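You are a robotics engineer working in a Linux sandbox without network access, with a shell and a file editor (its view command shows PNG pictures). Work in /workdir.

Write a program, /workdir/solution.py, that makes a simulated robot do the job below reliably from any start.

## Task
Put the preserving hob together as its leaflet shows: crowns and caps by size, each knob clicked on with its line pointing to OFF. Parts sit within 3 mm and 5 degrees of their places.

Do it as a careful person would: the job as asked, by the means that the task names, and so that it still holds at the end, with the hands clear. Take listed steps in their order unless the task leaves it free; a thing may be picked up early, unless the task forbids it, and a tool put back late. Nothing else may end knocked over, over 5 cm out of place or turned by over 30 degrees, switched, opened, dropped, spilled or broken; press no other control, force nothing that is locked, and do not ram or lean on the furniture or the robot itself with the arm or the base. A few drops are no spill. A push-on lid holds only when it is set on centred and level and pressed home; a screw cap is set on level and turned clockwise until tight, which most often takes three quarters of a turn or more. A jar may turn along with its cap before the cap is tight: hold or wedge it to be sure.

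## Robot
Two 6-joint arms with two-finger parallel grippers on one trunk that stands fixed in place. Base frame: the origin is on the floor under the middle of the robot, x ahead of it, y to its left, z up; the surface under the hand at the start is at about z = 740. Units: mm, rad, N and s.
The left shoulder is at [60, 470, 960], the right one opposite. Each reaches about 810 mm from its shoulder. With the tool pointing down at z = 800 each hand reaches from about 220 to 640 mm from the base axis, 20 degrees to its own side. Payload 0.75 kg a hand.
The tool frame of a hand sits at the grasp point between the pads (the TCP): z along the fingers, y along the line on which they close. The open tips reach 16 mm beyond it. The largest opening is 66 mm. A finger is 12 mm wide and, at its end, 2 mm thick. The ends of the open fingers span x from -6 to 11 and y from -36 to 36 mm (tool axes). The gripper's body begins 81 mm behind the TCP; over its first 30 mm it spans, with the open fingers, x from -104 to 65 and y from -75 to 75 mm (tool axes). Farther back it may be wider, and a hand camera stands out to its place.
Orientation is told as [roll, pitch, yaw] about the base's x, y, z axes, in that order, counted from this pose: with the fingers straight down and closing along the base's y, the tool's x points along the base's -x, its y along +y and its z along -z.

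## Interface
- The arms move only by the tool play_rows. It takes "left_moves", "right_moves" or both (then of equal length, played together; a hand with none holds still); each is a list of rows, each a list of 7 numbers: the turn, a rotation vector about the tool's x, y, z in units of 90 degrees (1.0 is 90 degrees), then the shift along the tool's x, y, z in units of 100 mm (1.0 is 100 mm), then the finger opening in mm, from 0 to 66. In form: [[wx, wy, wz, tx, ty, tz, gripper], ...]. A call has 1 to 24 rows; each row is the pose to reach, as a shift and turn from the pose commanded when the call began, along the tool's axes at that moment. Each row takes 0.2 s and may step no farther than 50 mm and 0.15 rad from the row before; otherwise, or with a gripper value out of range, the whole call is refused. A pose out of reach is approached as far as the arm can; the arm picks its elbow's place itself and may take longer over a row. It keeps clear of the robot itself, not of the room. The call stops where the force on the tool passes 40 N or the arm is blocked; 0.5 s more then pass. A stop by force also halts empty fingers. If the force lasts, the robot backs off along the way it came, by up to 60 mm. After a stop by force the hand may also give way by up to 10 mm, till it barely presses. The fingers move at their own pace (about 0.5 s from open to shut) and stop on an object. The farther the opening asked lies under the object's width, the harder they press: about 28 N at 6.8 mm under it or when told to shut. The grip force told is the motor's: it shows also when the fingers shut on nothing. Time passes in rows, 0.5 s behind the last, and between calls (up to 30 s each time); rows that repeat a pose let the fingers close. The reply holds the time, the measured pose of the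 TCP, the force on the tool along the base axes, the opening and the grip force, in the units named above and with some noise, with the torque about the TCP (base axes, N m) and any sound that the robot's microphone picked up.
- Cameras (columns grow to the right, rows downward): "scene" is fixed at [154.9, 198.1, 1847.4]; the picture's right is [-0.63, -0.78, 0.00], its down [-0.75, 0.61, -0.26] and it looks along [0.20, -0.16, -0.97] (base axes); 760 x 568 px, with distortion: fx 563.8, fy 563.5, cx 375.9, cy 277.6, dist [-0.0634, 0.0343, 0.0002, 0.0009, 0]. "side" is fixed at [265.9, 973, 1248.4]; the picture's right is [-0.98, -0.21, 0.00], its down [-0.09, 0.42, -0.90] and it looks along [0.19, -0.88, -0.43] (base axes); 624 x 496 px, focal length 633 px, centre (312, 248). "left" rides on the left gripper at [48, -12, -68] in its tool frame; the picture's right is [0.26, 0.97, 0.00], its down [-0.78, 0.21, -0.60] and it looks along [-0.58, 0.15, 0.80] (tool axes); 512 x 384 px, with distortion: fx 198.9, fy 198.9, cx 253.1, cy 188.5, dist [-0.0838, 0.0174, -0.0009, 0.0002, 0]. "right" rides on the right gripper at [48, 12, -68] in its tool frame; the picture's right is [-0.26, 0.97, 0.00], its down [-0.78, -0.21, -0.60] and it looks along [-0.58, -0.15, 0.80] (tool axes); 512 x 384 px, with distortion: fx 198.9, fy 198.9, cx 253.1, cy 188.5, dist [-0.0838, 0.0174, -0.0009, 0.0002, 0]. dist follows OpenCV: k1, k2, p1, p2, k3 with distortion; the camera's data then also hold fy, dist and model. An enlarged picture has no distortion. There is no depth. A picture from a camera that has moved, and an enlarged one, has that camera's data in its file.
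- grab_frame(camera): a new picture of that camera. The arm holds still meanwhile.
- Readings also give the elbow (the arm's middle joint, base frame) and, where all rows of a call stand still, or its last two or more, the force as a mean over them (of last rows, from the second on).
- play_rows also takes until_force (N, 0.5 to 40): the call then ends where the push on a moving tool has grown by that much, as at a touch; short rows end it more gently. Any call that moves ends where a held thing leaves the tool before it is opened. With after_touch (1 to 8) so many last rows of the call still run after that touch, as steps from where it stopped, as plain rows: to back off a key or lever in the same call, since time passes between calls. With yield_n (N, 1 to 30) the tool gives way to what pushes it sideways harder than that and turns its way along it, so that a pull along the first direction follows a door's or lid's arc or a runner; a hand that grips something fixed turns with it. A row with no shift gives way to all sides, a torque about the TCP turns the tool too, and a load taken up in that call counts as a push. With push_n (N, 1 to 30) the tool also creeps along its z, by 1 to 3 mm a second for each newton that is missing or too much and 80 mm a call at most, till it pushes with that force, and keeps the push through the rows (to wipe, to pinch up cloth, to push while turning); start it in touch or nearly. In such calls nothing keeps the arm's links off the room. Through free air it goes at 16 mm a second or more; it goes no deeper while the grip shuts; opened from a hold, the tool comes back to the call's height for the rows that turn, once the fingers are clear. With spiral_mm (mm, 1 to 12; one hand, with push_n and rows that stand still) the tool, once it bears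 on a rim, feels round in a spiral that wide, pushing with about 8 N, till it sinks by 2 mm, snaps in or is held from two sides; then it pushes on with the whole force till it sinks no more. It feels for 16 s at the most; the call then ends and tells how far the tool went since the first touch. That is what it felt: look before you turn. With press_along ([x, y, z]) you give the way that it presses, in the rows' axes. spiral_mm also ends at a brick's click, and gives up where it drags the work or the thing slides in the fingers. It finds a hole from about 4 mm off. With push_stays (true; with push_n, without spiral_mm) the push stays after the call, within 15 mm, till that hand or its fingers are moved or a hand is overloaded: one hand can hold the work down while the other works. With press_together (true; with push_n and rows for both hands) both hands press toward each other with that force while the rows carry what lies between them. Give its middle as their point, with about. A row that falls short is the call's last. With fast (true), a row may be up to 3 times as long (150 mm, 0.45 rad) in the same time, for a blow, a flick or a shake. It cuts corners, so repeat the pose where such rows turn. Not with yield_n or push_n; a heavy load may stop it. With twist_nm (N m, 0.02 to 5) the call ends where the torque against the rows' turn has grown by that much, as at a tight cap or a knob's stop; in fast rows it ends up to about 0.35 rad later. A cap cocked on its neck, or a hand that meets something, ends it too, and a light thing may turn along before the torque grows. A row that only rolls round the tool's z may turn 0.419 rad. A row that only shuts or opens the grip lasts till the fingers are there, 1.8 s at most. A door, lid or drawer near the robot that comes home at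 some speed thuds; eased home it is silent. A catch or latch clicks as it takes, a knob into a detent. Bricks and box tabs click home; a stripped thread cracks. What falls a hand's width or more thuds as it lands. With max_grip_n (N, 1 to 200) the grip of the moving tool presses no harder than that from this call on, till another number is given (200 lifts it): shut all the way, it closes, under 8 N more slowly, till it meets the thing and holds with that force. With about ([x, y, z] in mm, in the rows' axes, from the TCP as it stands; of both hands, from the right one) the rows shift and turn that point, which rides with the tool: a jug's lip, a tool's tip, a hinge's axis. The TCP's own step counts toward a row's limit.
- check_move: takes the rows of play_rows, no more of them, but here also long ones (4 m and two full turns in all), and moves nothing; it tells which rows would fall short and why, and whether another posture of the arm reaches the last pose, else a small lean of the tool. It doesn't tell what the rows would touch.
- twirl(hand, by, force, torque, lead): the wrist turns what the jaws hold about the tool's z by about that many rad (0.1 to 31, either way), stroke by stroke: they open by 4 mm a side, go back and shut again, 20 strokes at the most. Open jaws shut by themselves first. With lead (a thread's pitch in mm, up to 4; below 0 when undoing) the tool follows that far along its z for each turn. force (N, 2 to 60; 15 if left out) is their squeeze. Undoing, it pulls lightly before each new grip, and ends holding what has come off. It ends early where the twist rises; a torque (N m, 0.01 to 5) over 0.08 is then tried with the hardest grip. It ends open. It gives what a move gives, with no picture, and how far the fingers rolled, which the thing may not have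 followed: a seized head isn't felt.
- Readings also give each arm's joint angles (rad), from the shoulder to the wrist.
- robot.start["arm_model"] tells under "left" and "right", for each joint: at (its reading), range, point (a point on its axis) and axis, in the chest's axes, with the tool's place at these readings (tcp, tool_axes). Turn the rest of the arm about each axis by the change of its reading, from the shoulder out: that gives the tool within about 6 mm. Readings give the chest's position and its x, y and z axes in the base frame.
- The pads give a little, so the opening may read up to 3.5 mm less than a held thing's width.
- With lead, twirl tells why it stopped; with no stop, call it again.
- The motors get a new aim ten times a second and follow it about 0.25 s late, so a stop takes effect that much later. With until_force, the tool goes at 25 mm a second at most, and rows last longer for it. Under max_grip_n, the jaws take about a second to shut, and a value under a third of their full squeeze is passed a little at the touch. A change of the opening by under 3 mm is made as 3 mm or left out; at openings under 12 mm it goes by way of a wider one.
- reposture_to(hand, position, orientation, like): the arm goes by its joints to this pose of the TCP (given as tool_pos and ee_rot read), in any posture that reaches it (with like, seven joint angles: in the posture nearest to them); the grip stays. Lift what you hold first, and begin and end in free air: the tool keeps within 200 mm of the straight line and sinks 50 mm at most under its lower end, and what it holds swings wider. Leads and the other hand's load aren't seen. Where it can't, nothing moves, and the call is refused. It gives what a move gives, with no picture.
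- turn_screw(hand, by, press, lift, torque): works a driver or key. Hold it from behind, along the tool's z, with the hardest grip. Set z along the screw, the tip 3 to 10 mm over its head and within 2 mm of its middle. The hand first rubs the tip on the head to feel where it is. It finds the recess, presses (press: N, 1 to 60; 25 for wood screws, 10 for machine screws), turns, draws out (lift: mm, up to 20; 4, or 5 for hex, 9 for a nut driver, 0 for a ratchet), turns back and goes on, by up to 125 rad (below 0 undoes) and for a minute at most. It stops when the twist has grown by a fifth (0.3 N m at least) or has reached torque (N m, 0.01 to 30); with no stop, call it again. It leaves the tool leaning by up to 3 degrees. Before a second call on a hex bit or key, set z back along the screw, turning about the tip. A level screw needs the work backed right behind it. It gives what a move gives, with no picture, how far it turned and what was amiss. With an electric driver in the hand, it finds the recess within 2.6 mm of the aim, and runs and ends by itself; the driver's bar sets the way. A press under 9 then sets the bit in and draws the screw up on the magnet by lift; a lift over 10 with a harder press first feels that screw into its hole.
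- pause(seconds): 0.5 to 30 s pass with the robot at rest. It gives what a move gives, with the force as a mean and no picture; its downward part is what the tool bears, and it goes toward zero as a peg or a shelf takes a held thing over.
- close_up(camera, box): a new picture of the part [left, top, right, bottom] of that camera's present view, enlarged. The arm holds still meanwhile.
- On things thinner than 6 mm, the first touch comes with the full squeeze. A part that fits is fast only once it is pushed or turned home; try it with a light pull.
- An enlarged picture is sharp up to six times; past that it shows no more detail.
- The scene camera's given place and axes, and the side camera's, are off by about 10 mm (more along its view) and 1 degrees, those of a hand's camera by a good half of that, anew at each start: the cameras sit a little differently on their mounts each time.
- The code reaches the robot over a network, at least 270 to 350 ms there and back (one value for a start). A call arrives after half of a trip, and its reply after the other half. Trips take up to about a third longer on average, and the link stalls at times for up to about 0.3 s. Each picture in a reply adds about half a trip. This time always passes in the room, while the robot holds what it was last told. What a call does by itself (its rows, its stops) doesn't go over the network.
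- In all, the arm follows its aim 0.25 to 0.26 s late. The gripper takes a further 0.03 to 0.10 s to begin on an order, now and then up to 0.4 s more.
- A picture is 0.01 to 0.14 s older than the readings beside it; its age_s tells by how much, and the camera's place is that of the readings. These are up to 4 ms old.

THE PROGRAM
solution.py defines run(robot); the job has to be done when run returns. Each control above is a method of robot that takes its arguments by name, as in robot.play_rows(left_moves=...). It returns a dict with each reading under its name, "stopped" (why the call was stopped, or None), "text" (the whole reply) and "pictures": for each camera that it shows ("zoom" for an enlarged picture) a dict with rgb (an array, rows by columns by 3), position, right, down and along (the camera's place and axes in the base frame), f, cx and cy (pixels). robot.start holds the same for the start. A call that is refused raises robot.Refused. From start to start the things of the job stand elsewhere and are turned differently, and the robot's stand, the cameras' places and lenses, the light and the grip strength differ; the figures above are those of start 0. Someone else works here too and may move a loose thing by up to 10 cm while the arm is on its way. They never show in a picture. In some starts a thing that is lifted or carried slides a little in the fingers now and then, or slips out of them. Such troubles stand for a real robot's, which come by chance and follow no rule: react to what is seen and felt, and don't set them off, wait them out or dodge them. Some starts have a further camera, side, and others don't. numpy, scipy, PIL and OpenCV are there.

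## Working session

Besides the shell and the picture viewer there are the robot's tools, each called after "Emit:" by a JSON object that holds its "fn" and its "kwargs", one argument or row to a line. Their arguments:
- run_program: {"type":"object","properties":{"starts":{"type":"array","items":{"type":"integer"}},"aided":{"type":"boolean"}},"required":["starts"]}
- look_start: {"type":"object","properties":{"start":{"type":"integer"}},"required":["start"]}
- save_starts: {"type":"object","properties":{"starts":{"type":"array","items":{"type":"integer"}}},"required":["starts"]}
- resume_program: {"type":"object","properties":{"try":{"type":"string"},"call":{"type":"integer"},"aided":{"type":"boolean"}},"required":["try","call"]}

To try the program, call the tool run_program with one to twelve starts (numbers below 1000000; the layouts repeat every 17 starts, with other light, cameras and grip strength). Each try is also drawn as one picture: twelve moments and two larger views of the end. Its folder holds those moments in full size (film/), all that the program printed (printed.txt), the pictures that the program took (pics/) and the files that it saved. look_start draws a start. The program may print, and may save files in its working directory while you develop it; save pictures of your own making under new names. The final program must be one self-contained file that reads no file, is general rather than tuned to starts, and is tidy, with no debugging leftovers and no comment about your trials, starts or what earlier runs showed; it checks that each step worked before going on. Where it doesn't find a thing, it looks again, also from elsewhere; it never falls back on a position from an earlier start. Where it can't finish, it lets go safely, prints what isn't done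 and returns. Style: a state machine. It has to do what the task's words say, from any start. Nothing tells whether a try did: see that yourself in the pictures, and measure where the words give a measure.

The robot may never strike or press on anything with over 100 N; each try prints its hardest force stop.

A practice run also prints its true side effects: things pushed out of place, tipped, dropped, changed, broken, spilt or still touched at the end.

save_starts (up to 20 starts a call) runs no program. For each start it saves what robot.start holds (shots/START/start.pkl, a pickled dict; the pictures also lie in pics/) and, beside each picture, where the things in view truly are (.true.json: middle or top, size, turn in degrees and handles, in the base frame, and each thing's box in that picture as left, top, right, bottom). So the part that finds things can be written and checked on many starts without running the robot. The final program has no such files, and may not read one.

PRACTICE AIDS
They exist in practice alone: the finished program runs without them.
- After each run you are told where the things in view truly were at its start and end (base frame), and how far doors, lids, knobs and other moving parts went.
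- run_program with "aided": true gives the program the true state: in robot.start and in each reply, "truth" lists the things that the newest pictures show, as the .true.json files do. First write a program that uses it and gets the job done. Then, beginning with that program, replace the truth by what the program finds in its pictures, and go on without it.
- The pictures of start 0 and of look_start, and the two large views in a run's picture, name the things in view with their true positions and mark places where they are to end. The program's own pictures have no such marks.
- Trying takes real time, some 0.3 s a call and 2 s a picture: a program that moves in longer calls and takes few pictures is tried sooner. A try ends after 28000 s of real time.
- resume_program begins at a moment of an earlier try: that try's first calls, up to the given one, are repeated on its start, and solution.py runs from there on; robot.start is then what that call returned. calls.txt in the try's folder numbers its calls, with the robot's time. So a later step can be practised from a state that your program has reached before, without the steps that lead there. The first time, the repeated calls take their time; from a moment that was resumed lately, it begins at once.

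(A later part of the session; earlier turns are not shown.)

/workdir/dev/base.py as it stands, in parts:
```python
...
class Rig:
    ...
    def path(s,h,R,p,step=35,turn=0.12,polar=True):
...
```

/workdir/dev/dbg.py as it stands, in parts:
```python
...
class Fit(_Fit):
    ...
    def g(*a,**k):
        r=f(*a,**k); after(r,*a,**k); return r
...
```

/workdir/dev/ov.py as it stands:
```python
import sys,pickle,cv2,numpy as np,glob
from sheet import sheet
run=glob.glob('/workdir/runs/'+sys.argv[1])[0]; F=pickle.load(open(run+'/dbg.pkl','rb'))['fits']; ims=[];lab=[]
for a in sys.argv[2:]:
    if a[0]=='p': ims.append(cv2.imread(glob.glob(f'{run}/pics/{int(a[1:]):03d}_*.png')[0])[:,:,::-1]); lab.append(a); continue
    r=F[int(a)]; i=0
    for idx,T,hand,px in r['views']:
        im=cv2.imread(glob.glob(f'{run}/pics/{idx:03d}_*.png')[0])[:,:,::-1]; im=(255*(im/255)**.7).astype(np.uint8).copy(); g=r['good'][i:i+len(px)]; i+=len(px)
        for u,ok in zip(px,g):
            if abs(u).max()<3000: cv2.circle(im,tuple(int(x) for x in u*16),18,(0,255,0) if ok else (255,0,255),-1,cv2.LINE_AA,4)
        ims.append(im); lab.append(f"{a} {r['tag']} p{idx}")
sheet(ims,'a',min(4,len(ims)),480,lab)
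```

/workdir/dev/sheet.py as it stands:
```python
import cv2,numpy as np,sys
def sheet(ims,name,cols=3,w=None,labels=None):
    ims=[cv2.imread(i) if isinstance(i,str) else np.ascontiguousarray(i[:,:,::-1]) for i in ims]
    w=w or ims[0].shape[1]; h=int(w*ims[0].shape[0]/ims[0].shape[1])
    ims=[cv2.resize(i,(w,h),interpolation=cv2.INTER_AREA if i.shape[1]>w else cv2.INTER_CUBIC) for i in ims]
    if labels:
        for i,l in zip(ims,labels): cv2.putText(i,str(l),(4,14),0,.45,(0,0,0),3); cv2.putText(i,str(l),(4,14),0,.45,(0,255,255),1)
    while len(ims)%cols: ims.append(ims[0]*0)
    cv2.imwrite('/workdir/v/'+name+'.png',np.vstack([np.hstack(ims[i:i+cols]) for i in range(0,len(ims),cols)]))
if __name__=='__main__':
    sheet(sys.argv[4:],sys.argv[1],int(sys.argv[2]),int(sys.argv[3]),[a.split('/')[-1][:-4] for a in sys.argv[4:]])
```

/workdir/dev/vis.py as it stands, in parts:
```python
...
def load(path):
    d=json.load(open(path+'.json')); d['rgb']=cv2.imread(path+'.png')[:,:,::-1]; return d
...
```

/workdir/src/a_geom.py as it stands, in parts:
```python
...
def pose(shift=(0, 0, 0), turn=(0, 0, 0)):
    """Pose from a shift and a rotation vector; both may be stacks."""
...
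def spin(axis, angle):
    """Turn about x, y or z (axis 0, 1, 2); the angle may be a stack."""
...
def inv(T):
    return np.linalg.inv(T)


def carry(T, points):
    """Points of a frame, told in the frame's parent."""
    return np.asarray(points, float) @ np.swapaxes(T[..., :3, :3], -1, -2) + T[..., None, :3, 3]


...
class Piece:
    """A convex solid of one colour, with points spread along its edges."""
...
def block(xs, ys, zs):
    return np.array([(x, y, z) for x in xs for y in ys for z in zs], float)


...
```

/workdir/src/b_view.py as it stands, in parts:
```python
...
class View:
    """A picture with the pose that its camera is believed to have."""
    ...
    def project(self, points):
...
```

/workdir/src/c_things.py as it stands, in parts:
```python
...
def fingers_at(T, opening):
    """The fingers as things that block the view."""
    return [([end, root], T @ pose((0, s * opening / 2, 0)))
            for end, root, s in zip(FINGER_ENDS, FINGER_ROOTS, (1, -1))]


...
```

```bash
cd /workdir/runs; awk '/^\[669 /,/^\[815 /' 008_start3/log.txt | cut -c1-170
```

```text
[669 900s 470r] choose 
[669 900s 470r] approach pan support left tilt 0 from [457.9 406.4 740. ] to [567.6 182.7 782. ] seat 0 cost 1.5
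      mv 670 d [390.4 211.7   0. ] miss [-3.4 -0.  -7.3  0.1  0.6  0.2] F [-9.7  1.  -2.5] w 23.1
      mv 671 d [   3.4    0.  -158.8] miss [ 2.7  0.4  2.6  0.2 -0.3  0. ] F [ 1.1 -0.7  3.7] w 23.1
    stand #98 pic674 pan support share 0.79 n 242 x [-0.6  0.6  2.3 -0.4  0.1 -0.2] doubt [0.1 0.1 0.2 0.2 0.2 0.1] 
      mv 674 d [ -3.1   0.7 -13.3] miss [-0.2 -1.7 -0.2 -0.  -0.  -0.3] F [ 1.8 -1.3  3.6] w 23.1
    stand #99 pic677 pan support share 0.81 n 230 x [-0.2 -0.1 -0.  -0.1  0.1 -0. ] doubt [0.1 0.1 0.2 0.2 0.2 0.1] 
[676 914s 474r] grasp 
      mv 677 d [  0.1   1.6 -14.8] miss [ 1.1 -0.8  0.3  0.  -0.1 -0.1] F [ 1.9 -0.8  3.7] w 23.1
      mv 678 d [-1.1  0.8 -0.3] miss [ 0.4  0.2  0.2 -0.1 -0.   0.3] F [ 9.5 -2.2 -3.1] w 23.1
      mv 679 d [ -0.4  -0.2 -13.2] miss [ 0.1  0.5 -0.5 -0.1  0.2 -0.3] F [0.6 0.7 3.5] w 23.1
      mv 681 d [-0.3 -0.4 21.1] miss [-3.7  0.9 -4.6  0.4  0.8  0. ] F [ 0.7  1.  -9.5] w 6.6
    held #100 pic684 pan support share 0.79 n 154 x [ 2.1  0.2 -0.6 -1.  -2.5  0.4] doubt [0.3 0.1 0.3 0.2 0.4 0.1] w 6.6 lean 1.9
[683 924s 479r] transport 
      mv 684 d [-0.   0.  84.1] miss [-2.2 -0.2 -1.3  0.  -0.   0.1] F [-0.7 -0.4 -8.8] w 6.6
      mv 685 d [ 117.8 -229.5    1.3] miss [-0.8  1.5 -3.2  0.2  0.4 -0.3] F [-19.4  11.8  -5.8] w 6.6
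      mv 686 d [  0.8  -1.5 -36.8] miss [ 2.2 -1.6  1.7 -0.2 -0.3  0.1] F [2.7 0.  1.4] w 6.6
[686 932s 482r] align 
    held #101 pic689 pan support share 0.78 n 151 x [ 0.4 -0.1 -0.4  0.  -0.3  0.1] doubt [0.3 0.1 0.3 0.2 0.4 0.1] w 6.6 lean 0.7
    hob #102 pic689 hob share 0.94 n 218 x [-0.1 -0.3 -0.2 -0.1  0.1  0.1] doubt [0.3 0.2 0.2 0.1 0.2 0.1] [-0.2 -0.  -0.   0.1  0.1 -0. ]
[688 932s 483r] lower 
      mv 689 d [-1.7  1.5 -7. ] miss [-0.9 -0.2 -1.9  0.1 -0.   0. ] F [ 3.7 -2.6  0.5] w 6.6
      mv 690 d [ 0.9  0.2 -3.1] miss [-0.4 -1.3  1.2 -0.1 -0.   0.1] F [ 0.9 -1.6  0.9] w 6.6
      mv 691 d [ 0.4  1.3 -4.2] miss [ 0.1 -0.6  0.4 -0.1  0.1  0.2] F [ 2.6 -1.8  1.3] w 6.6
      mv 692 d [-0.1  0.6 -0.4] miss [-0.4  1.2  0.8  0.2  0.1 -0.1] F [-11.7   5.9  -4.5] w 6.6
      mv 693 d [ 0.4 -1.2 -0.8] miss [ 1.5 -0.7 -1.6 -0.2 -0.1 -0.1] F [-19.1  10.6  -2.3] w 6.6
      mv 694 d [-1.5  0.7  1.6] miss [ 0.8  0.1 -1.7 -0.  -0.1  0. ] F [ 20.9 -13.3  -2.5] w 6.6
      mv 695 d [-0.8 -0.1  1.7] miss [-1.   0.9 -1.5  0.   0.1  0. ] F [11.1 -6.4 -5.3] w 6.6
      mv 696 d [ 1.  -0.9 -6.5] miss [ 0.5  0.3  5.  -0.1 -0.4  0.2] F [0.8 0.3 2.9] w 6.6
[696 945s 494r] release 
    held #103 pic699 pan support share 0.80 n 156 x [-0.7  0.2  1.  -0.4  0.3  0. ] doubt [0.3 0.1 0.3 0.2 0.5 0.1] w 6.6 lean 0.4
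      mv 699 d [-0.  0.  0.] miss [-1.1  0.2 -1.2  0.1  0.3 -0.1] F [12.7 -8.8  2.5] w 6.8
      mv 701 d [ 0.  0. 23.] miss [-0.1  1.1  2.5  0.3  0.2  0. ] F [-0.6  0.5 -5. ] w 16.6
[701 951s 500r] inspect 
    stand #104 pic705 pan support share 1.00 n 36 x [ 1.2  0.7 -0.6  0.1  0.2  0.9] doubt [1.1 0.6 1.1 0.5 0.5 0.6] 
    TRUTH off [ 1.  1. -0.] tilt 0 yaw 90.0
[704 952s 501r] retreat 
      mv 705 d [-20.3  11.6 124.6] miss [ 0.3  0.2  2.9 -0.2 -0.4  0.3] F [-15.8   8.9  -4.2] w 65.5
      mv 706 d [-481.8    4.1   -2.9] miss [ 1.  -0.6  6.4 -1.4 -0.   0.3] F [ 0.7 -8.5  2.8] w 65.5
[706 960s 503r] survey 
    loose 5 seated 10
[714 960s 508r] choose 
[714 960s 508r] approach pan support left tilt 23 from [640.4 491.3 740. ] to [567.8  57.7 782. ] seat 1 cost 2.3
      mv 715 d [578.5 309.    0. ] miss [-1.5 -2.7 -8.1 -0.3  1.  -0.6] F [-15.4  -3.2  -4.3] w 22.6
      mv 716 d [   1.5    2.7 -158.3] miss [ 1.4  1.6  1.3  0.2 -0.4  0.2] F [ 2.5 -1.1  5. ] w 22.6
    stand #105 pic719 pan support share 0.75 n 269 x [ 0.  -0.2  2.2  0.5  0.1 -0. ] doubt [0.1 0.1 0.2 0.1 0.1 0.1] 
      mv 719 d [ -1.7  -2.1 -12. ] miss [ 0.4  0.9 -0.  -0.2  0.   0.2] F [2.3 0.3 3. ] w 22.6
    stand #106 pic722 pan support share 0.75 n 269 x [-0.1  0.  -0.2  0.1  0.1  0. ] doubt [0.1 0.1 0.2 0.1 0.2 0.1] 
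[721 975s 512r] grasp 
      mv 722 d [ -0.4  -0.9 -15.2] miss [-1.3 -0.7 -1.6  0.   0.1  0. ] F [-2.8 -1.   2.4] w 22.6
      mv 723 d [1.3 0.7 1.6] miss [-1.1 -0.4 -1.5  0.2  0.2 -0.4] F [-7.3 -1.1  1.7] w 22.6
      mv 724 d [1.1 0.4 1.5] miss [ 0.1 -0.1 -0.  -0.1  0.2  0.3] F [ 0.8 -0.3 -4.1] w 22.6
      mv 725 d [ -0.1   0.1 -13. ] miss [ 1.5  0.3  1.6  0.1 -0.6  0. ] F [ 2.7 -0.9  2.8] w 22.6
      mv 726 d [-1.5 -0.3 -1.6] miss [-1.6 -1.3 -1.5 -0.3  0.5 -0.3] F [-7.7 -1.1  2.4] w 22.6
      mv 727 d [1.6 1.3 1.5] miss [ 0.3  0.6 -0.9  0.2  0.1  0. ] F [12.7  2.5 -4.6] w 22.6
      mv 729 d [ 0.2  0.1 20.4] miss [-2.8 -0.  -7.9 -0.1  0.9  0.2] F [ 4.9  0.2 -9.9] w 6.6
    held #107 pic732 pan support share 0.60 n 150 x [ 1.1  0.2  0.1 -0.6  0.   0.1] doubt [0.1 0.1 0.2 0.1 0.3 0.1] w 6.6 lean 0.8
[731 988s 518r] let_go 
      mv 733 d [-0.  0. 35.] miss [ 0.7 -1.4  3.9 -0.2 -0.6 -0.2] F [ 0.3 -0.3 -5. ] w 22.6
[733 993s 519r] retreat 
      mv 734 d [  0.    0.  140.9] miss [-1.  -0.1  1.8  0.3  0.  -0.3] F [-0.5 -0.3 -4.1] w 22.6
      mv 735 d [-578.7 -306.6   -1.8] miss [-0.3 -1.7  7.9 -1.7  0.3  0.4] F [ 1.1 -7.3  2. ] w 22.6
[735 1001s 521r] survey 
    loose 5 seated 10
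[743 1001s 526r] choose 
[743 1001s 526r] approach pan support left tilt 23 from [636.7 492.4 740. ] to [567.8  57.7 782. ] seat 1 cost 2.3
      mv 744 d [576.2 311.4   0. ] miss [-1.1 -0.8 -9.8  0.1  1.2 -0.1] F [-12.6  -2.6  -2.7] w 22.6
      mv 745 d [   1.1    0.8 -158.1] miss [ 1.5  1.4  0.7 -0.1 -0.6  0. ] F [3.  0.2 3.5] w 22.6
    stand #108 pic748 pan support share 0.73 n 266 x [ 0.  -0.2  2.1  0.5  0.1 -0. ] doubt [0.1 0.1 0.1 0.1 0.1 0.1] 
      mv 748 d [ -1.9  -1.9 -11.6] miss [ 0.8  0.5  0.8 -0.  -0.1  0. ] F [0.6 0.1 2.8] w 22.6
    stand #109 pic751 pan support share 0.72 n 257 x [-0.1  0.2 -0.1  0.1  0.   0.1] doubt [0.1 0.1 0.2 0.1 0.2 0.1] 
[750 1016s 530r] grasp 
      mv 751 d [ -0.9  -0.4 -15.9] miss [ 0.4  0.7 -0.6  0.1 -0.1 -0. ] F [ 1.6 -0.1  3.4] w 22.6
      mv 752 d [ -0.4  -0.7 -12.4] miss [-0.2 -0.1  0.2  0.1 -0.   0.3] F [1.7 0.5 3.6] w 22.6
      mv 754 d [ 0.4  0.3 20.3] miss [ -5.9  -1.9 -11.4  -0.3   1.6  -0.2] F [ 0.6  0.3 -9. ] w 6.6
    held #110 pic757 pan support share 0.66 n 166 x [-0.2  0.2 -0.3 -0.   0.1 -0.2] doubt [0.2 0.1 0.2 0.1 0.4 0.1] w 6.6 lean 1.3
[756 1024s 534r] transport 
      mv 757 d [  0.    0.  102.2] miss [-0.7 -1.3 -3.4 -0.1  0.6 -0.1] F [ 0.1  0.3 -9.4] w 6.6
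      mv 758 d [ -68.4 -448.9    3.4] miss [-1.7 -1.   3.5 -0.6 -0.   0. ] F [-13.9  16.6  -5. ] w 6.6
      mv 759 d [  1.7   1.  -53.5] miss [-0.2 -1.3  2.5 -0.   0.  -0.1] F [ 3.5 -1.9  2.2] w 6.6
[759 1034s 538r] align 
    held #111 pic762 pan support share 0.58 n 145 x [ 0.3  0.6 -1.3  0.  -0.2 -0. ] doubt [0.1 0.2 0.2 0.2 0.2 0.1] w 6.6 lean 0.1
    hob #112 pic762 hob share 1.00 n 206 x [-0.1  0.8 -0.3 -0.   0.1  0.1] doubt [0.2 0.3 0.2 0.2 0.2 0.1] [-0.3  0.5  0.2  0.   0.1 -0.1]
[761 1034s 540r] lower 
      mv 762 d [ 1.   1.6 -8.2] miss [-0.1  1.9 -5.3  0.4  0.4  0.1] F [-9.3  8.3 -2.3] w 6.6
      mv 763 d [ 0.1 -1.9  0.3] miss [ 0.7  0.3 -1.2  0.1  0.1 -0. ] F [ 9.5 -8.8 -5.8] w 6.6
      mv 764 d [-0.7 -0.3 -1.8] miss [ 1.3 -0.5  2.2 -0.1  0.   0. ] F [ 15.5 -16.   -4.5] w 6.6
      mv 765 d [-1.3  0.5 -2.2] miss [-0.7  0.9 -2.9  0.1  0.3  0.1] F [ 17.  -16.8  -5.9] w 6.6
      mv 766 d [ 0.7 -0.9  2.9] miss [ 0.5 -2.6  1.7 -0.6 -0.8 -0.1] F [ 19.1 -19.3  -4.7] w 6.6
      mv 767 d [-0.5  2.6 -1.7] miss [-0.4 -0.9  3.8 -0.3 -0.1 -0. ] F [-3.6  3.7 -0.5] w 6.6
      mv 768 d [ 0.4  0.9 -3.8] miss [ 0.2 -0.4  2.1 -0.1 -0.1 -0.1] F [-9.2  8.4 -1.1] w 6.6
      mv 769 d [ -0.2   0.4 -10.1] miss [-0.4  0.9  2.1  0.3  0.2  0. ] F [-11.9  12.7   2.4] w 6.6
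[769 1047s 546r] release 
    held #113 pic772 pan support share 0.76 n 191 x [-0.3 -0.6  1.4  0.7  0.2 -0.2] doubt [0.2 0.1 0.2 0.1 0.4 0.1] w 6.6 lean 0.6
      mv 772 d [-0. -0.  0.] miss [ 0.3  0.2  0.1  0.1 -0.1  0.2] F [-6.   6.2  1. ] w 6.6
      mv 774 d [ 0.  0. 23.] miss [ 0.4  1.3 -2.   0.4  0.2 -0.1] F [ 0.3 -0.2 -6.1] w 16.6
[774 1053s 551r] inspect 
    stand #114 pic778 pan support share 0.95 n 36 x [ 0.7 -0.4  0.1  0.  -0.   1.6] doubt [2.1 0.7 1.1 0.5 0.6 0.6] 
    TRUTH off [ 1.  0. -0.] tilt 0 yaw -180.0
[777 1055s 553r] retreat 
      mv 778 d [-15.2  15.7 132.4] miss [ 0.3  0.6  4.6 -0.2 -0.5  0.3] F [-14.2  14.2  -4.9] w 65.5
      mv 779 d [-488.8  124.3   -4.6] miss [ 0.4 -1.7  7.3 -1.6 -0.   0.3] F [-0.6 -7.8  1.1] w 65.5
[779 1062s 555r] survey 
    loose 4 seated 11
[787 1062s 561r] choose 
[787 1062s 561r] approach pan support right tilt 45 from [344.7 196.1 740. ] to [568.  -67.3 782. ] seat 2 cost 6.1
      mv 788 d [303.4 367.9   0. ] miss [-14.5 -13.5 -69.1  -7.9   4.8   0.2] F [-1.5  0.   3. ] w 23.1
      mv 789 d [ 14.5  13.5 -95.4] miss [ 9.9 13.8 39.6  4.3 -3.2  0.3] F [ -9.3 -14.6   2.3] w 23.1
    stand #115 pic792 pan support share 0.72 n 163 x [ 1.9 -0.6  0.7 -0.2 -0.2  0.1] doubt [0.2 0.1 0.2 0.2 0.1 0.1] 
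      mv 792 d [ -9.4 -12.1 -52. ] miss [ 7.2  7.3 17.   2.1 -1.6 -0.2] F [ 0.6 -0.8  3.3] w 23.1
    stand #116 pic795 pan support share 0.71 n 275 x [-1.6  0.3  0.8  0.2  0.1  0.1] doubt [0.1 0.1 0.1 0.1 0.1 0.1] 
[794 1077s 566r] grasp 
      mv 795 d [ -7.3  -8.9 -31.2] miss [ 0.8  0.3  3.4  0.3 -0.4 -0.1] F [-3.2 -2.4  2.7] w 23.1
      mv 796 d [-0.8 -0.3 -3.4] miss [-0.8 -0.5 -2.   0.1  0.2 -0.3] F [ -8.8 -14.3   3.1] w 23.1
      mv 797 d [  0.8   0.5 -11. ] miss [-0.1  1.8  0.6  0.2  0.   0.2] F [ -9.5 -14.    4.5] w 23.1
      mv 798 d [ 0.1 -1.8 -0.6] miss [-0.6 -0.1 -2.9 -0.2  0.1  0.2] F [12.5 17.2 -6.6] w 23.1
      mv 799 d [0.6 0.1 2.9] miss [-0.5  0.  -1.2 -0.1 -0.   0.2] F [10.4 16.4 -6.2] w 23.1
      mv 801 d [ 0.9  0.7 21.1] miss [ -3.1  -3.5 -13.5  -1.3   0.7   0.2] F [ 6.   9.8 -9.7] w 6.6
    held #117 pic804 pan support share 0.59 n 215 x [ 0.6  0.6 -0.5  0.2 -0.1  0.2] doubt [0.  0.1 0.1 0.1 0.1 0.1] w 6.6 lean 1.2
[803 1088s 570r] let_go 
      mv 805 d [ 0.  0. 35.] miss [ 1.7  1.3  9.   0.6 -0.4 -0.3] F [ 0.9  0.9 -6.1] w 22.6
[805 1093s 571r] retreat 
      mv 806 d [  0.   -0.  134.5] miss [ -8.7 -13.4 -52.8  -6.1   3.9   0.1] F [-4.  -6.4  0.6] w 22.6
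      mv 807 d [-298.5 -357.3   52.8] miss [ 0.8 40.4 53.9  9.2  0.1 -1.1] F [1.4 7.4 2.5] w 22.6
[807 1099s 572r] survey 
    loose 4 seated 11
[815 1099s 577r] choose 
```

```bash
cd /workdir/dev; python3 ov.py 008_start3 106 107 111 117 116 112; cp ../v/a.png ../v/b.png; python3 ov.py 008_start0 78 15 17 18 19 p182 $(grep -E "(held|stand) #.*(crown|cap)" ../runs/008_start0/log.txt | sed -n '2p;3p;4p;5p;40p;41p;42p' | sed -E 's/.*#([0-9]+).*/\1/' | head -5)
```

```text
Traceback (most recent call last):
  File "/workdir/dev/ov.py", line 8, in <module>
    im=cv2.imread(glob.glob(f'{run}/pics/{idx:03d}_*.png')[0])[:,:,::-1]; im=(255*(im/255)**.7).astype(np.uint8).copy(); g=r['good'][i:i+len(px)]; i+=len(px)
                  ~~~~~~~~~~~~~~~~~~~~~~~~~~~~~~~~~~~~~~~~^^^
IndexError: list index out of range
Traceback (most recent call last):
  File "/workdir/dev/ov.py", line 8, in <module>
    im=cv2.imread(glob.glob(f'{run}/pics/{idx:03d}_*.png')[0])[:,:,::-1]; im=(255*(im/255)**.7).astype(np.uint8).copy(); g=r['good'][i:i+len(px)]; i+=len(px)
                  ~~~~~~~~~~~~~~~~~~~~~~~~~~~~~~~~~~~~~~~~^^^
IndexError: list index out of range
```

View /workdir/v/a.png

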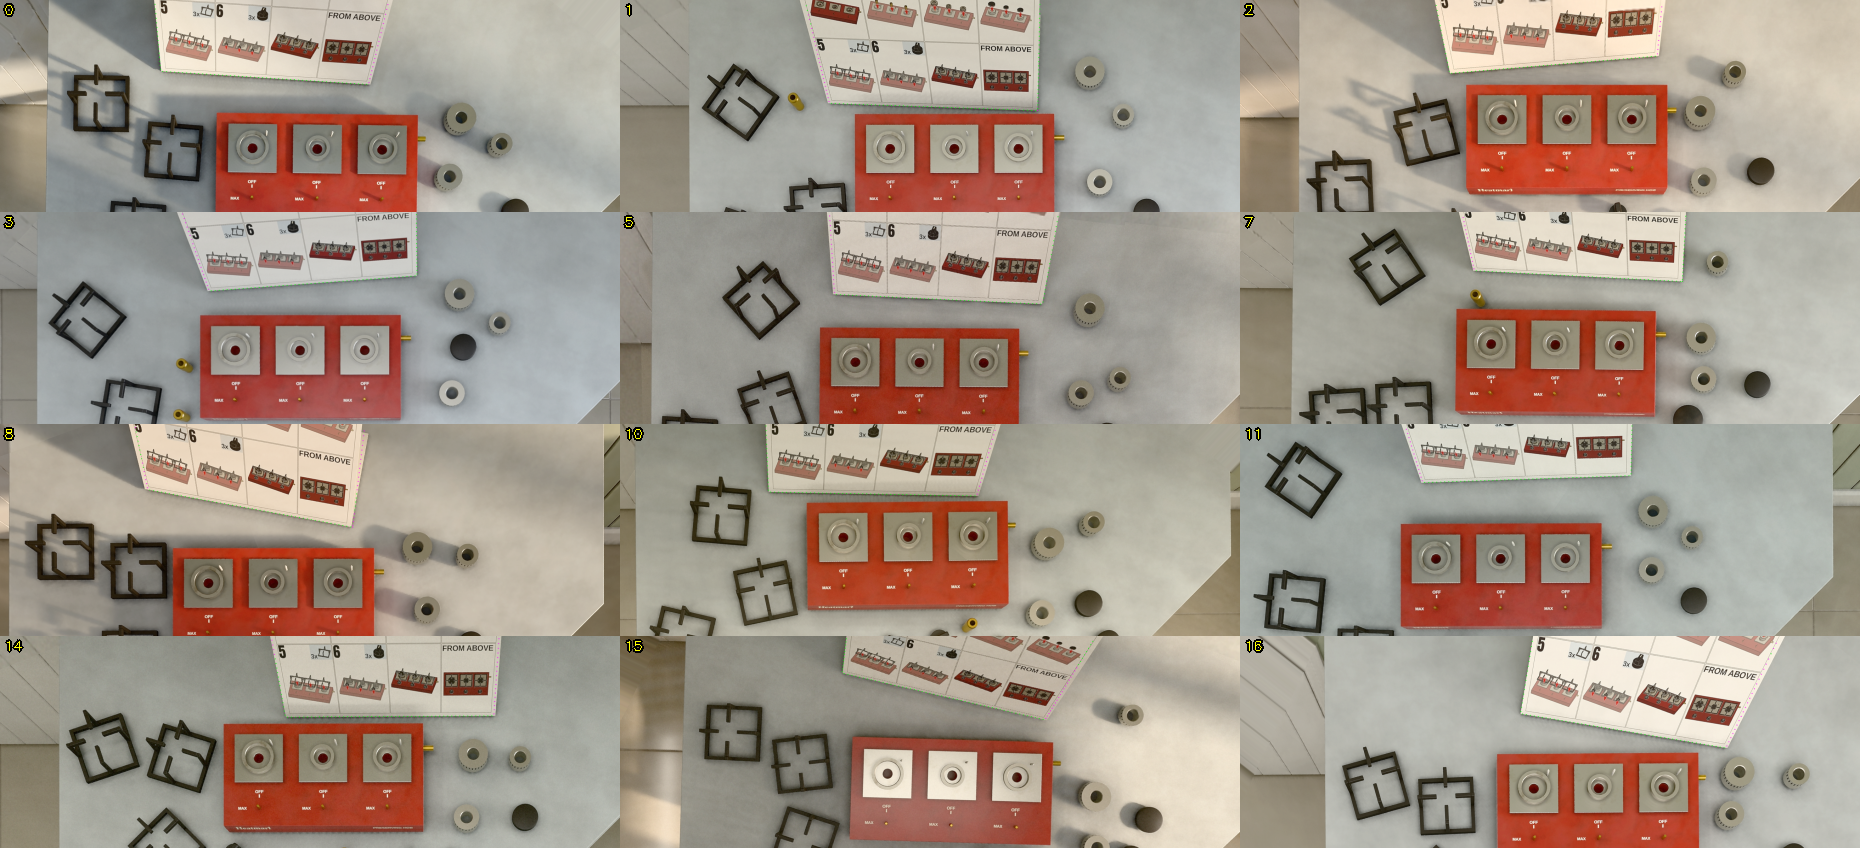

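View /workdir/v/b.png

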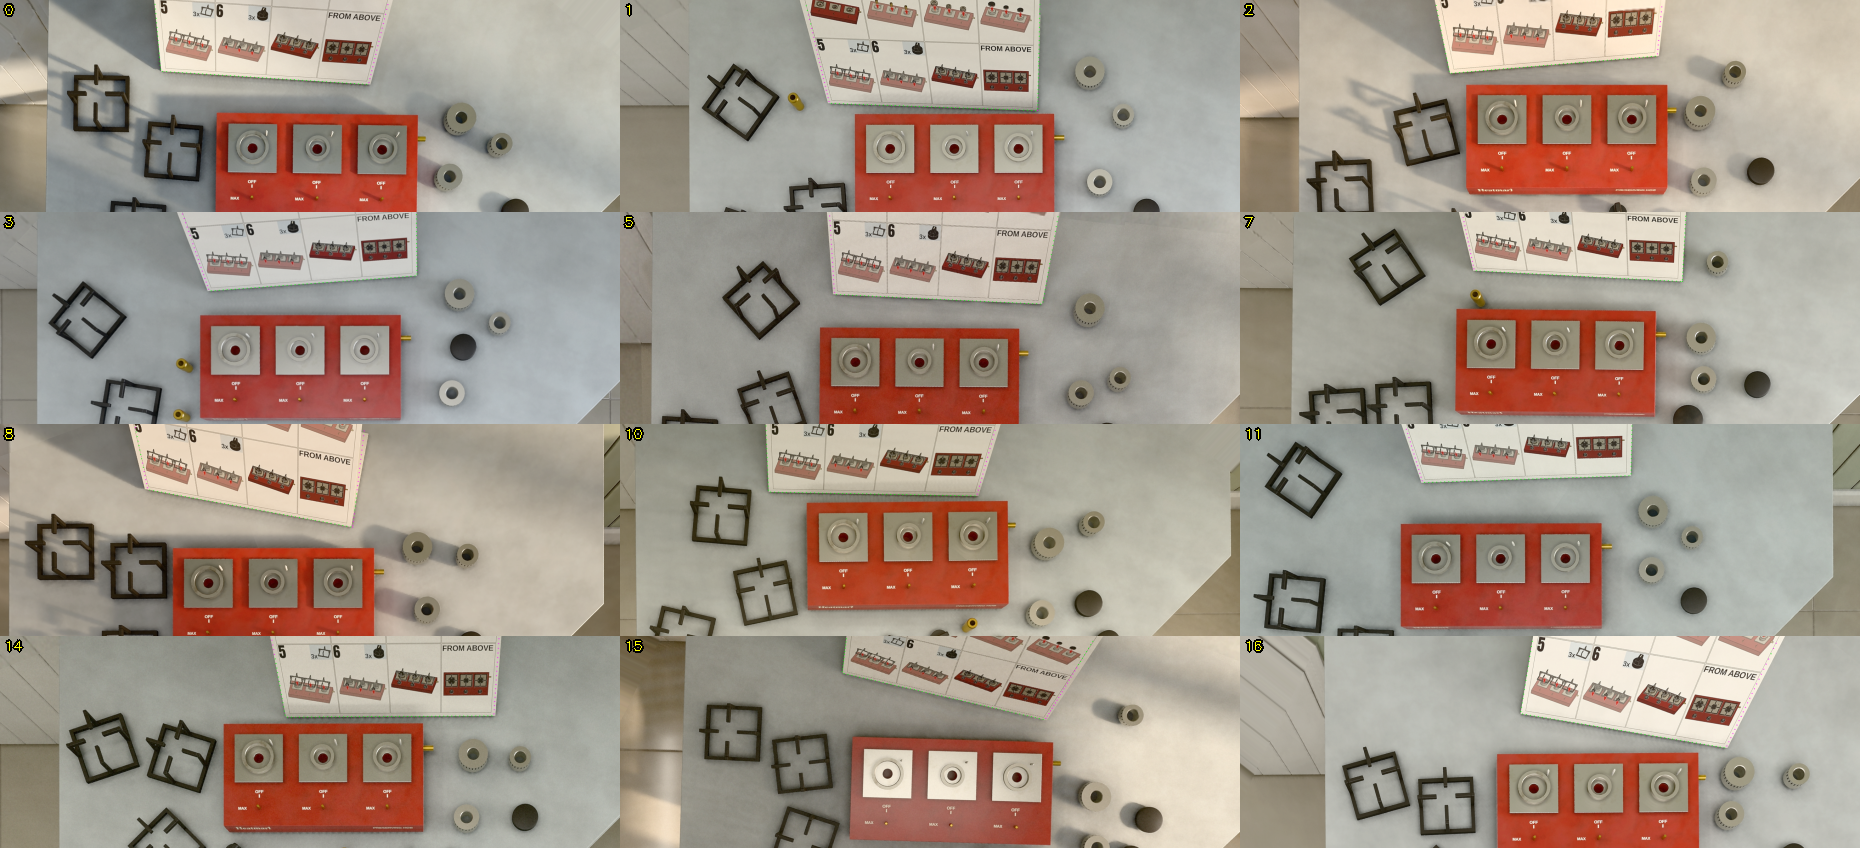

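```bash
cd /workdir/runs; ls 008_start3/pics | wc -l; ls 008_start3/pics/*.png | sed 's/.*\///' | tr '\n' ' ' | cut -c1-900; echo; ls 008_start3/pics/*.png | tail -3; du -sh 008_start3; df -h /workdir | tail -1
```

```text
806
000_left.png 000_right.png 000_scene.png 000_side.png 007_scene.png 008_zoom.png 009_zoom.png 010_scene.png 011_zoom.png 012_zoom.png 013_zoom.png 014_zoom.png 015_zoom.png 016_zoom.png 017_zoom.png 020_left.png 022_left.png 025_left.png 027_left.png 030_left.png 032_left.png 036_right.png 039_right.png 041_right.png 044_right.png 046_right.png 049_right.png 052_scene.png 053_zoom.png 054_zoom.png 055_zoom.png 056_zoom.png 057_zoom.png 058_zoom.png 059_zoom.png 063_left.png 064_zoom.png 066_left.png 068_zoom.png 074_left.png 075_zoom.png 080_left.png 081_zoom.png 088_left.png 089_zoom.png 095_left.png 096_zoom.png 100_scene.png 101_zoom.png 102_zoom.png 103_zoom.png 104_zoom.png 105_zoom.png 106_zoom.png 107_zoom.png 111_left.png 112_zoom.png 114_left.png 115_zoom.png 121_left.png 122_zoom.png 127_left.png 128_zoom.png 135_left.png 136_zoom.png 142_left.png 143_zoom.png 147_scene.png 148

008_start3/pics/900_zoom.png
008_start3/pics/906_right.png
008_start3/pics/907_zoom.png
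154M	008_start3
/dev/vda        252G  2.6G   79G   4% /
```

```bash
cd /workdir/dev; cat > pics.py <<'E'
import glob,os,functools,json,cv2
@functools.cache
def table(run):
    files=sorted((f for f in glob.glob(run+'/pics/*.png') if not os.path.basename(f).startswith('000')),key=lambda f:int(os.path.basename(f).split('_')[0]))
    calls=[int(l.split()[0]) for l in open(run+'/calls.txt') if 'grab_frame' in l or 'close_up' in l]
    assert len(files)==len(calls),(len(files),len(calls))
    return {c+1:f for c,f in zip(calls,files)}
def picture(run,idx):
    f=table(run)[idx]; d=json.load(open(f[:-4]+'.json')); d['rgb']=cv2.imread(f)[:,:,::-1]; return d
E
sed -i "s#cv2.imread(glob.glob(f'{run}/pics/{int(a\[1:\]):03d}_\*.png')\[0\])\[:,:,::-1\]#picture(run,int(a[1:]))['rgb']#; s#cv2.imread(glob.glob(f'{run}/pics/{idx:03d}_\*.png')\[0\])\[:,:,::-1\]#picture(run,idx)['rgb']#; s#^from sheet import sheet#from sheet import sheet\nfrom pics import picture#" ov.py; rm ../v/a.png ../v/b.png; python3 ov.py 008_start3 106 107 111 117 116 112 && cp ../v/a.png ../v/b.png; python3 ov.py 008_start0 78 15 17 18 19 p182 $(grep -E "(held|stand) #.*(crown|cap)" ../runs/008_start0/log.txt | sed -n '2p;3p;4p;40p;41p' | sed -E 's/.*#([0-9]+).*/\1/' | head -5)
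```

```text
(no output)
```

View /workdir/v/a.png

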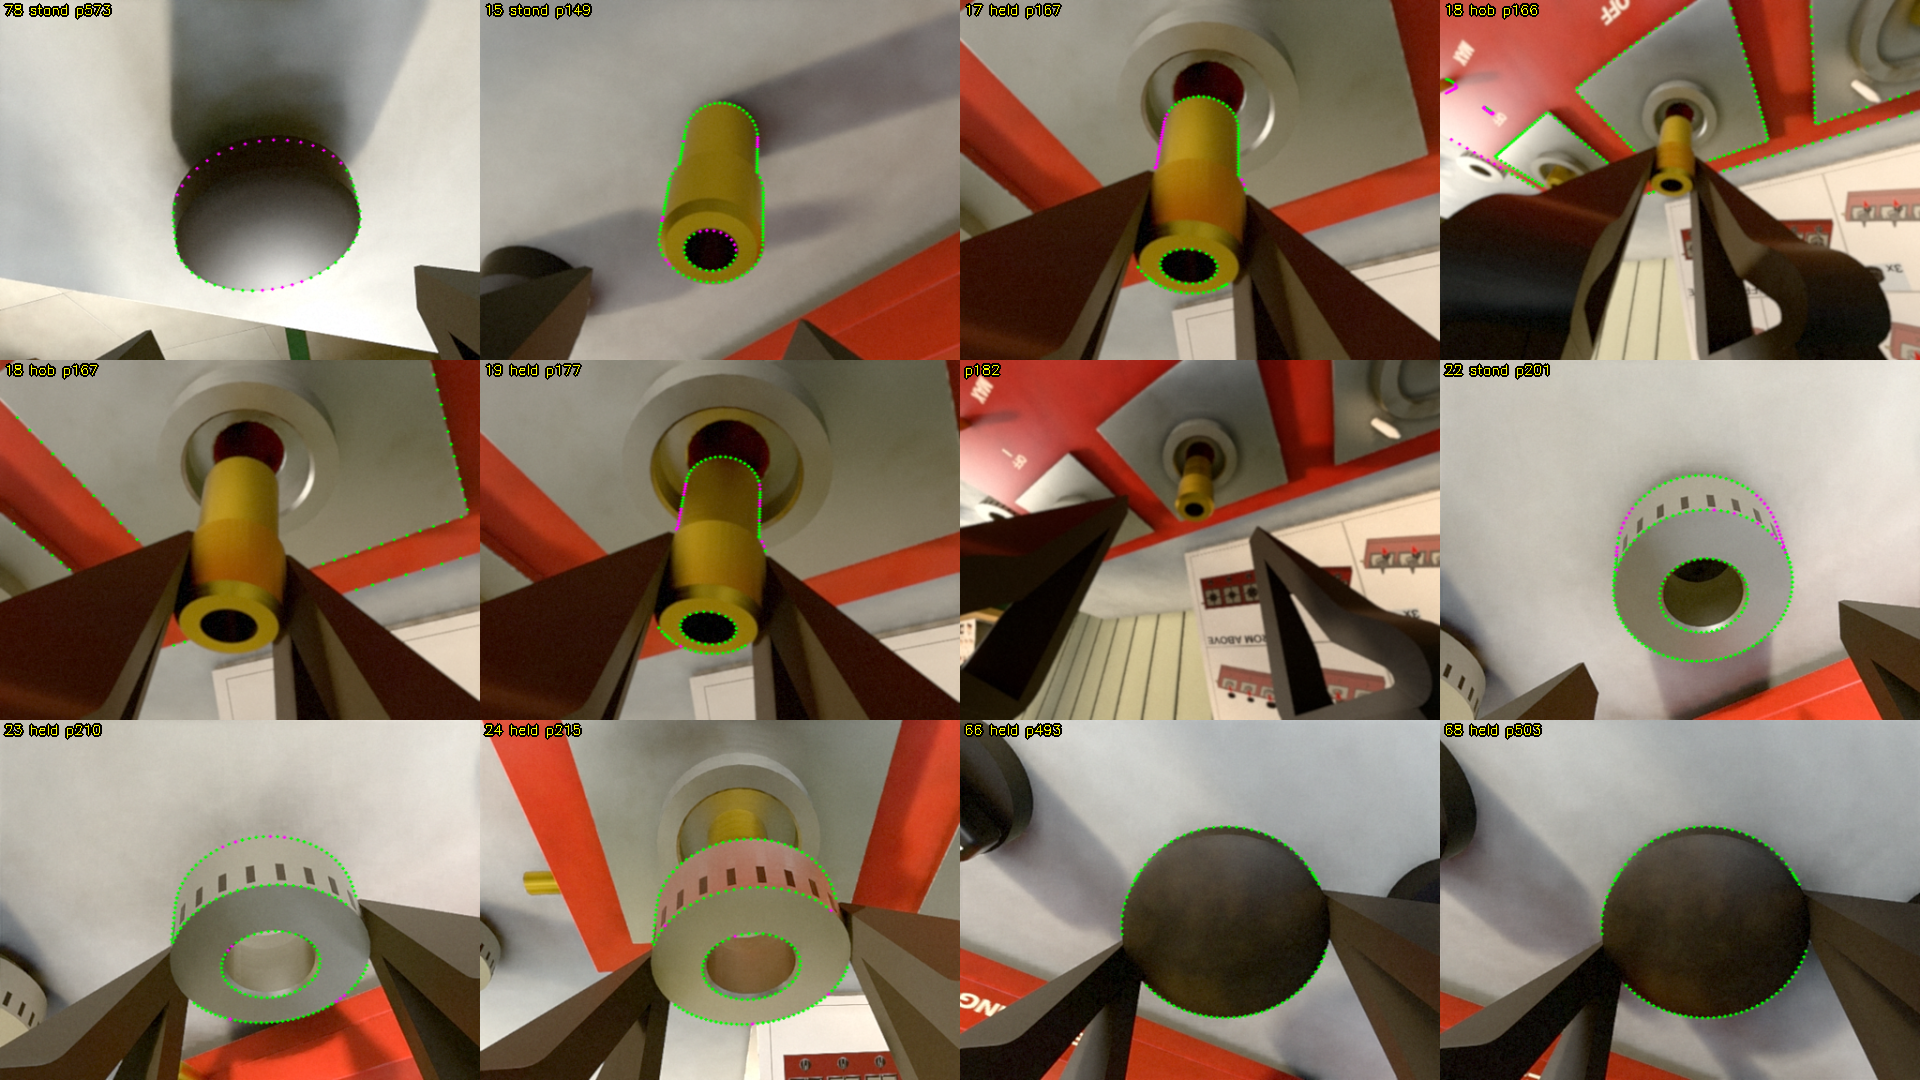

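View /workdir/v/b.png

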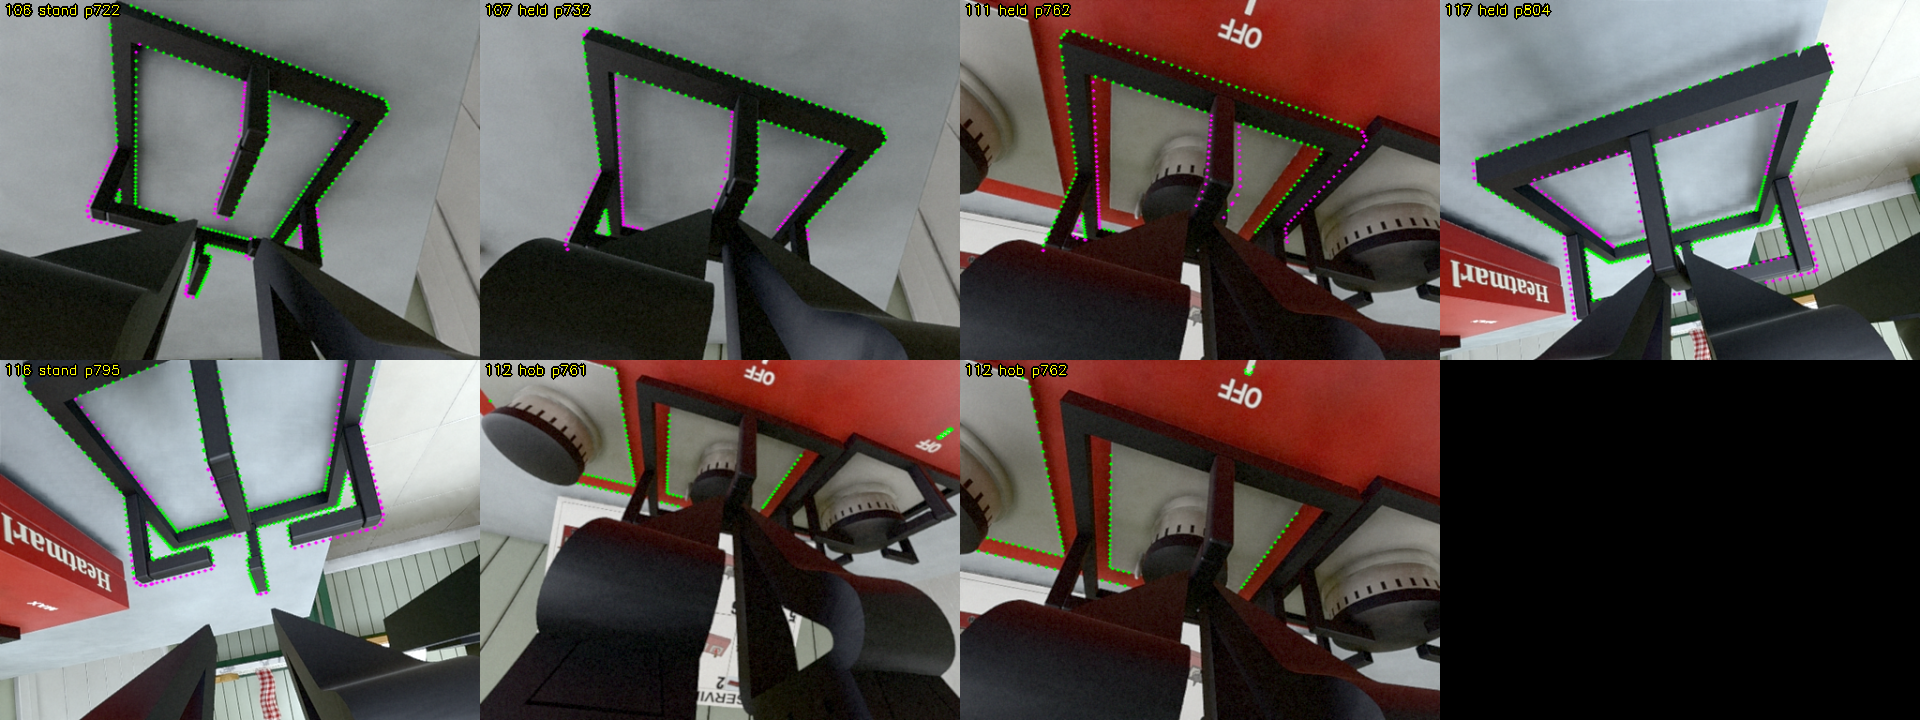

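```bash
cd /workdir/dev; cat > t9.py <<'E'
from lib import *
from pics import picture
run='/workdir/runs/008_start3'; F=pickle.load(open(run+'/dbg.pkl','rb'))['fits']
R=[r for r in F if r['shape']=='pan support' and len(r['good'])>100]
names='inner fh pw pin pout top bot end bw'.split(); P=np.array([47.8,8,3.5,48,55,52,44,18,3.5])
def shape(P):
    inner,fh,pw,pin,pout,top,bot,end,bw=P
    side=[block((inner,55),(-55,55),(0,fh)),block((pin,pout),(-pw,pw),(fh,top)),block((end,pout),(-bw,bw),(bot,top))]
    return [Piece(carry(spin(2,k*np.pi/2),c),'black',3.) for k in range(4) for c in side]
V=[]
for r in R:
    idx,T,hand,px=r['views'][0]; V.append([View(picture(run,idx),T,fingers_at(hand,6.6 if r['tag']=='held' else 23)),r['T']])
for it in range(6):
    S=shape(P); A=np.zeros((9,9)); b=np.zeros(9); sh=[]
    for e in V:
        v,T=e; f=Fit([v],S,T,np.r_[3,3,3,.03,.03,.03],(2.5,1.5)); e[1]=f.T; sh.append(f.share)
        _,p,n,q,ok=f.matches[0]; res=lambda p,T:((v.project(carry(T,p))-q)*n).sum(1)
        r0=res(p,f.T); J=[]
        a=abs(p); hi=p[:,2]>P[1]+.01; up=p[:,2]>P[6]-.01; eq=lambda x,c:abs(x-c)<1e-4
        for k in range(9):
            d=np.zeros_like(p)
            if names[k] in('fh','top','bot'): d[:,2]=eq(p[:,2],P[k])
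            else: d[:,:2]=np.sign(p[:,:2])*eq(a[:,:2],P[k])*{'inner':~hi,'pw':hi&~up,'bw':up}.get(names[k],hi)[:,None]
            J.append((res(p+d*.01,f.T)-r0)/.01)
        for k in range(6):
            x=np.zeros(6);x[k]=1e-4; J.append((res(p,f.T@pose(x[:3],x[3:]))-r0)/1e-4)
        J=np.array(J); w=ok/(1+(r0/1.)**2)**2; H=J*w@J.T; g=J*w@r0; K=H[:9,9:]@np.linalg.inv(H[9:,9:]); A+=H[:9,:9]-K@H[9:,:9]; b+=g[:9]-K@g[9:]
    P=P-np.linalg.solve(A+np.eye(9)*5,b); print(dict(zip(names,P.round(2).tolist())),np.mean(sh).round(2))
print(np.sqrt(np.diag(np.linalg.inv(A+np.eye(9)))))
S=shape(P); Fs=[Fit([v],S,T,np.r_[3,3,3,.03,.03,.03],(2,1,.6)) for v,T in V]; print([round(f.share,2) for f in Fs])
E
python3 t9.py
```

```text
{'inner': 47.96, 'fh': 8.17, 'pw': 3.34, 'pin': 48.25, 'pout': 54.6, 'top': 51.14, 'bot': 43.9, 'end': 18.19, 'bw': 3.35} 0.83
{'inner': 48.05, 'fh': 8.31, 'pw': 3.28, 'pin': 48.37, 'pout': 54.5, 'top': 50.94, 'bot': 43.92, 'end': 18.25, 'bw': 3.31} 0.95
{'inner': 48.1, 'fh': 8.35, 'pw': 3.27, 'pin': 48.39, 'pout': 54.48, 'top': 50.88, 'bot': 43.92, 'end': 18.27, 'bw': 3.29} 0.95
{'inner': 48.12, 'fh': 8.35, 'pw': 3.27, 'pin': 48.4, 'pout': 54.48, 'top': 50.85, 'bot': 43.9, 'end': 18.28, 'bw': 3.29} 0.95
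{'inner': 48.14, 'fh': 8.34, 'pw': 3.27, 'pin': 48.41, 'pout': 54.48, 'top': 50.83, 'bot': 43.88, 'end': 18.29, 'bw': 3.29} 0.95
{'inner': 48.15, 'fh': 8.32, 'pw': 3.27, 'pin': 48.41, 'pout': 54.48, 'top': 50.82, 'bot': 43.86, 'end': 18.29, 'bw': 3.29} 0.96
[0.03 0.06 0.02 0.04 0.03 0.06 0.07 0.06 0.02]
[0.97, 0.97, 0.9, 0.87, 0.89, 0.99, 0.99, 0.9, 0.99, 0.95, 0.9, 0.73, 0.89, 1.0, 0.99, 0.8, 0.99, 0.96, 0.78, 1.0, 0.96, 0.82]
```

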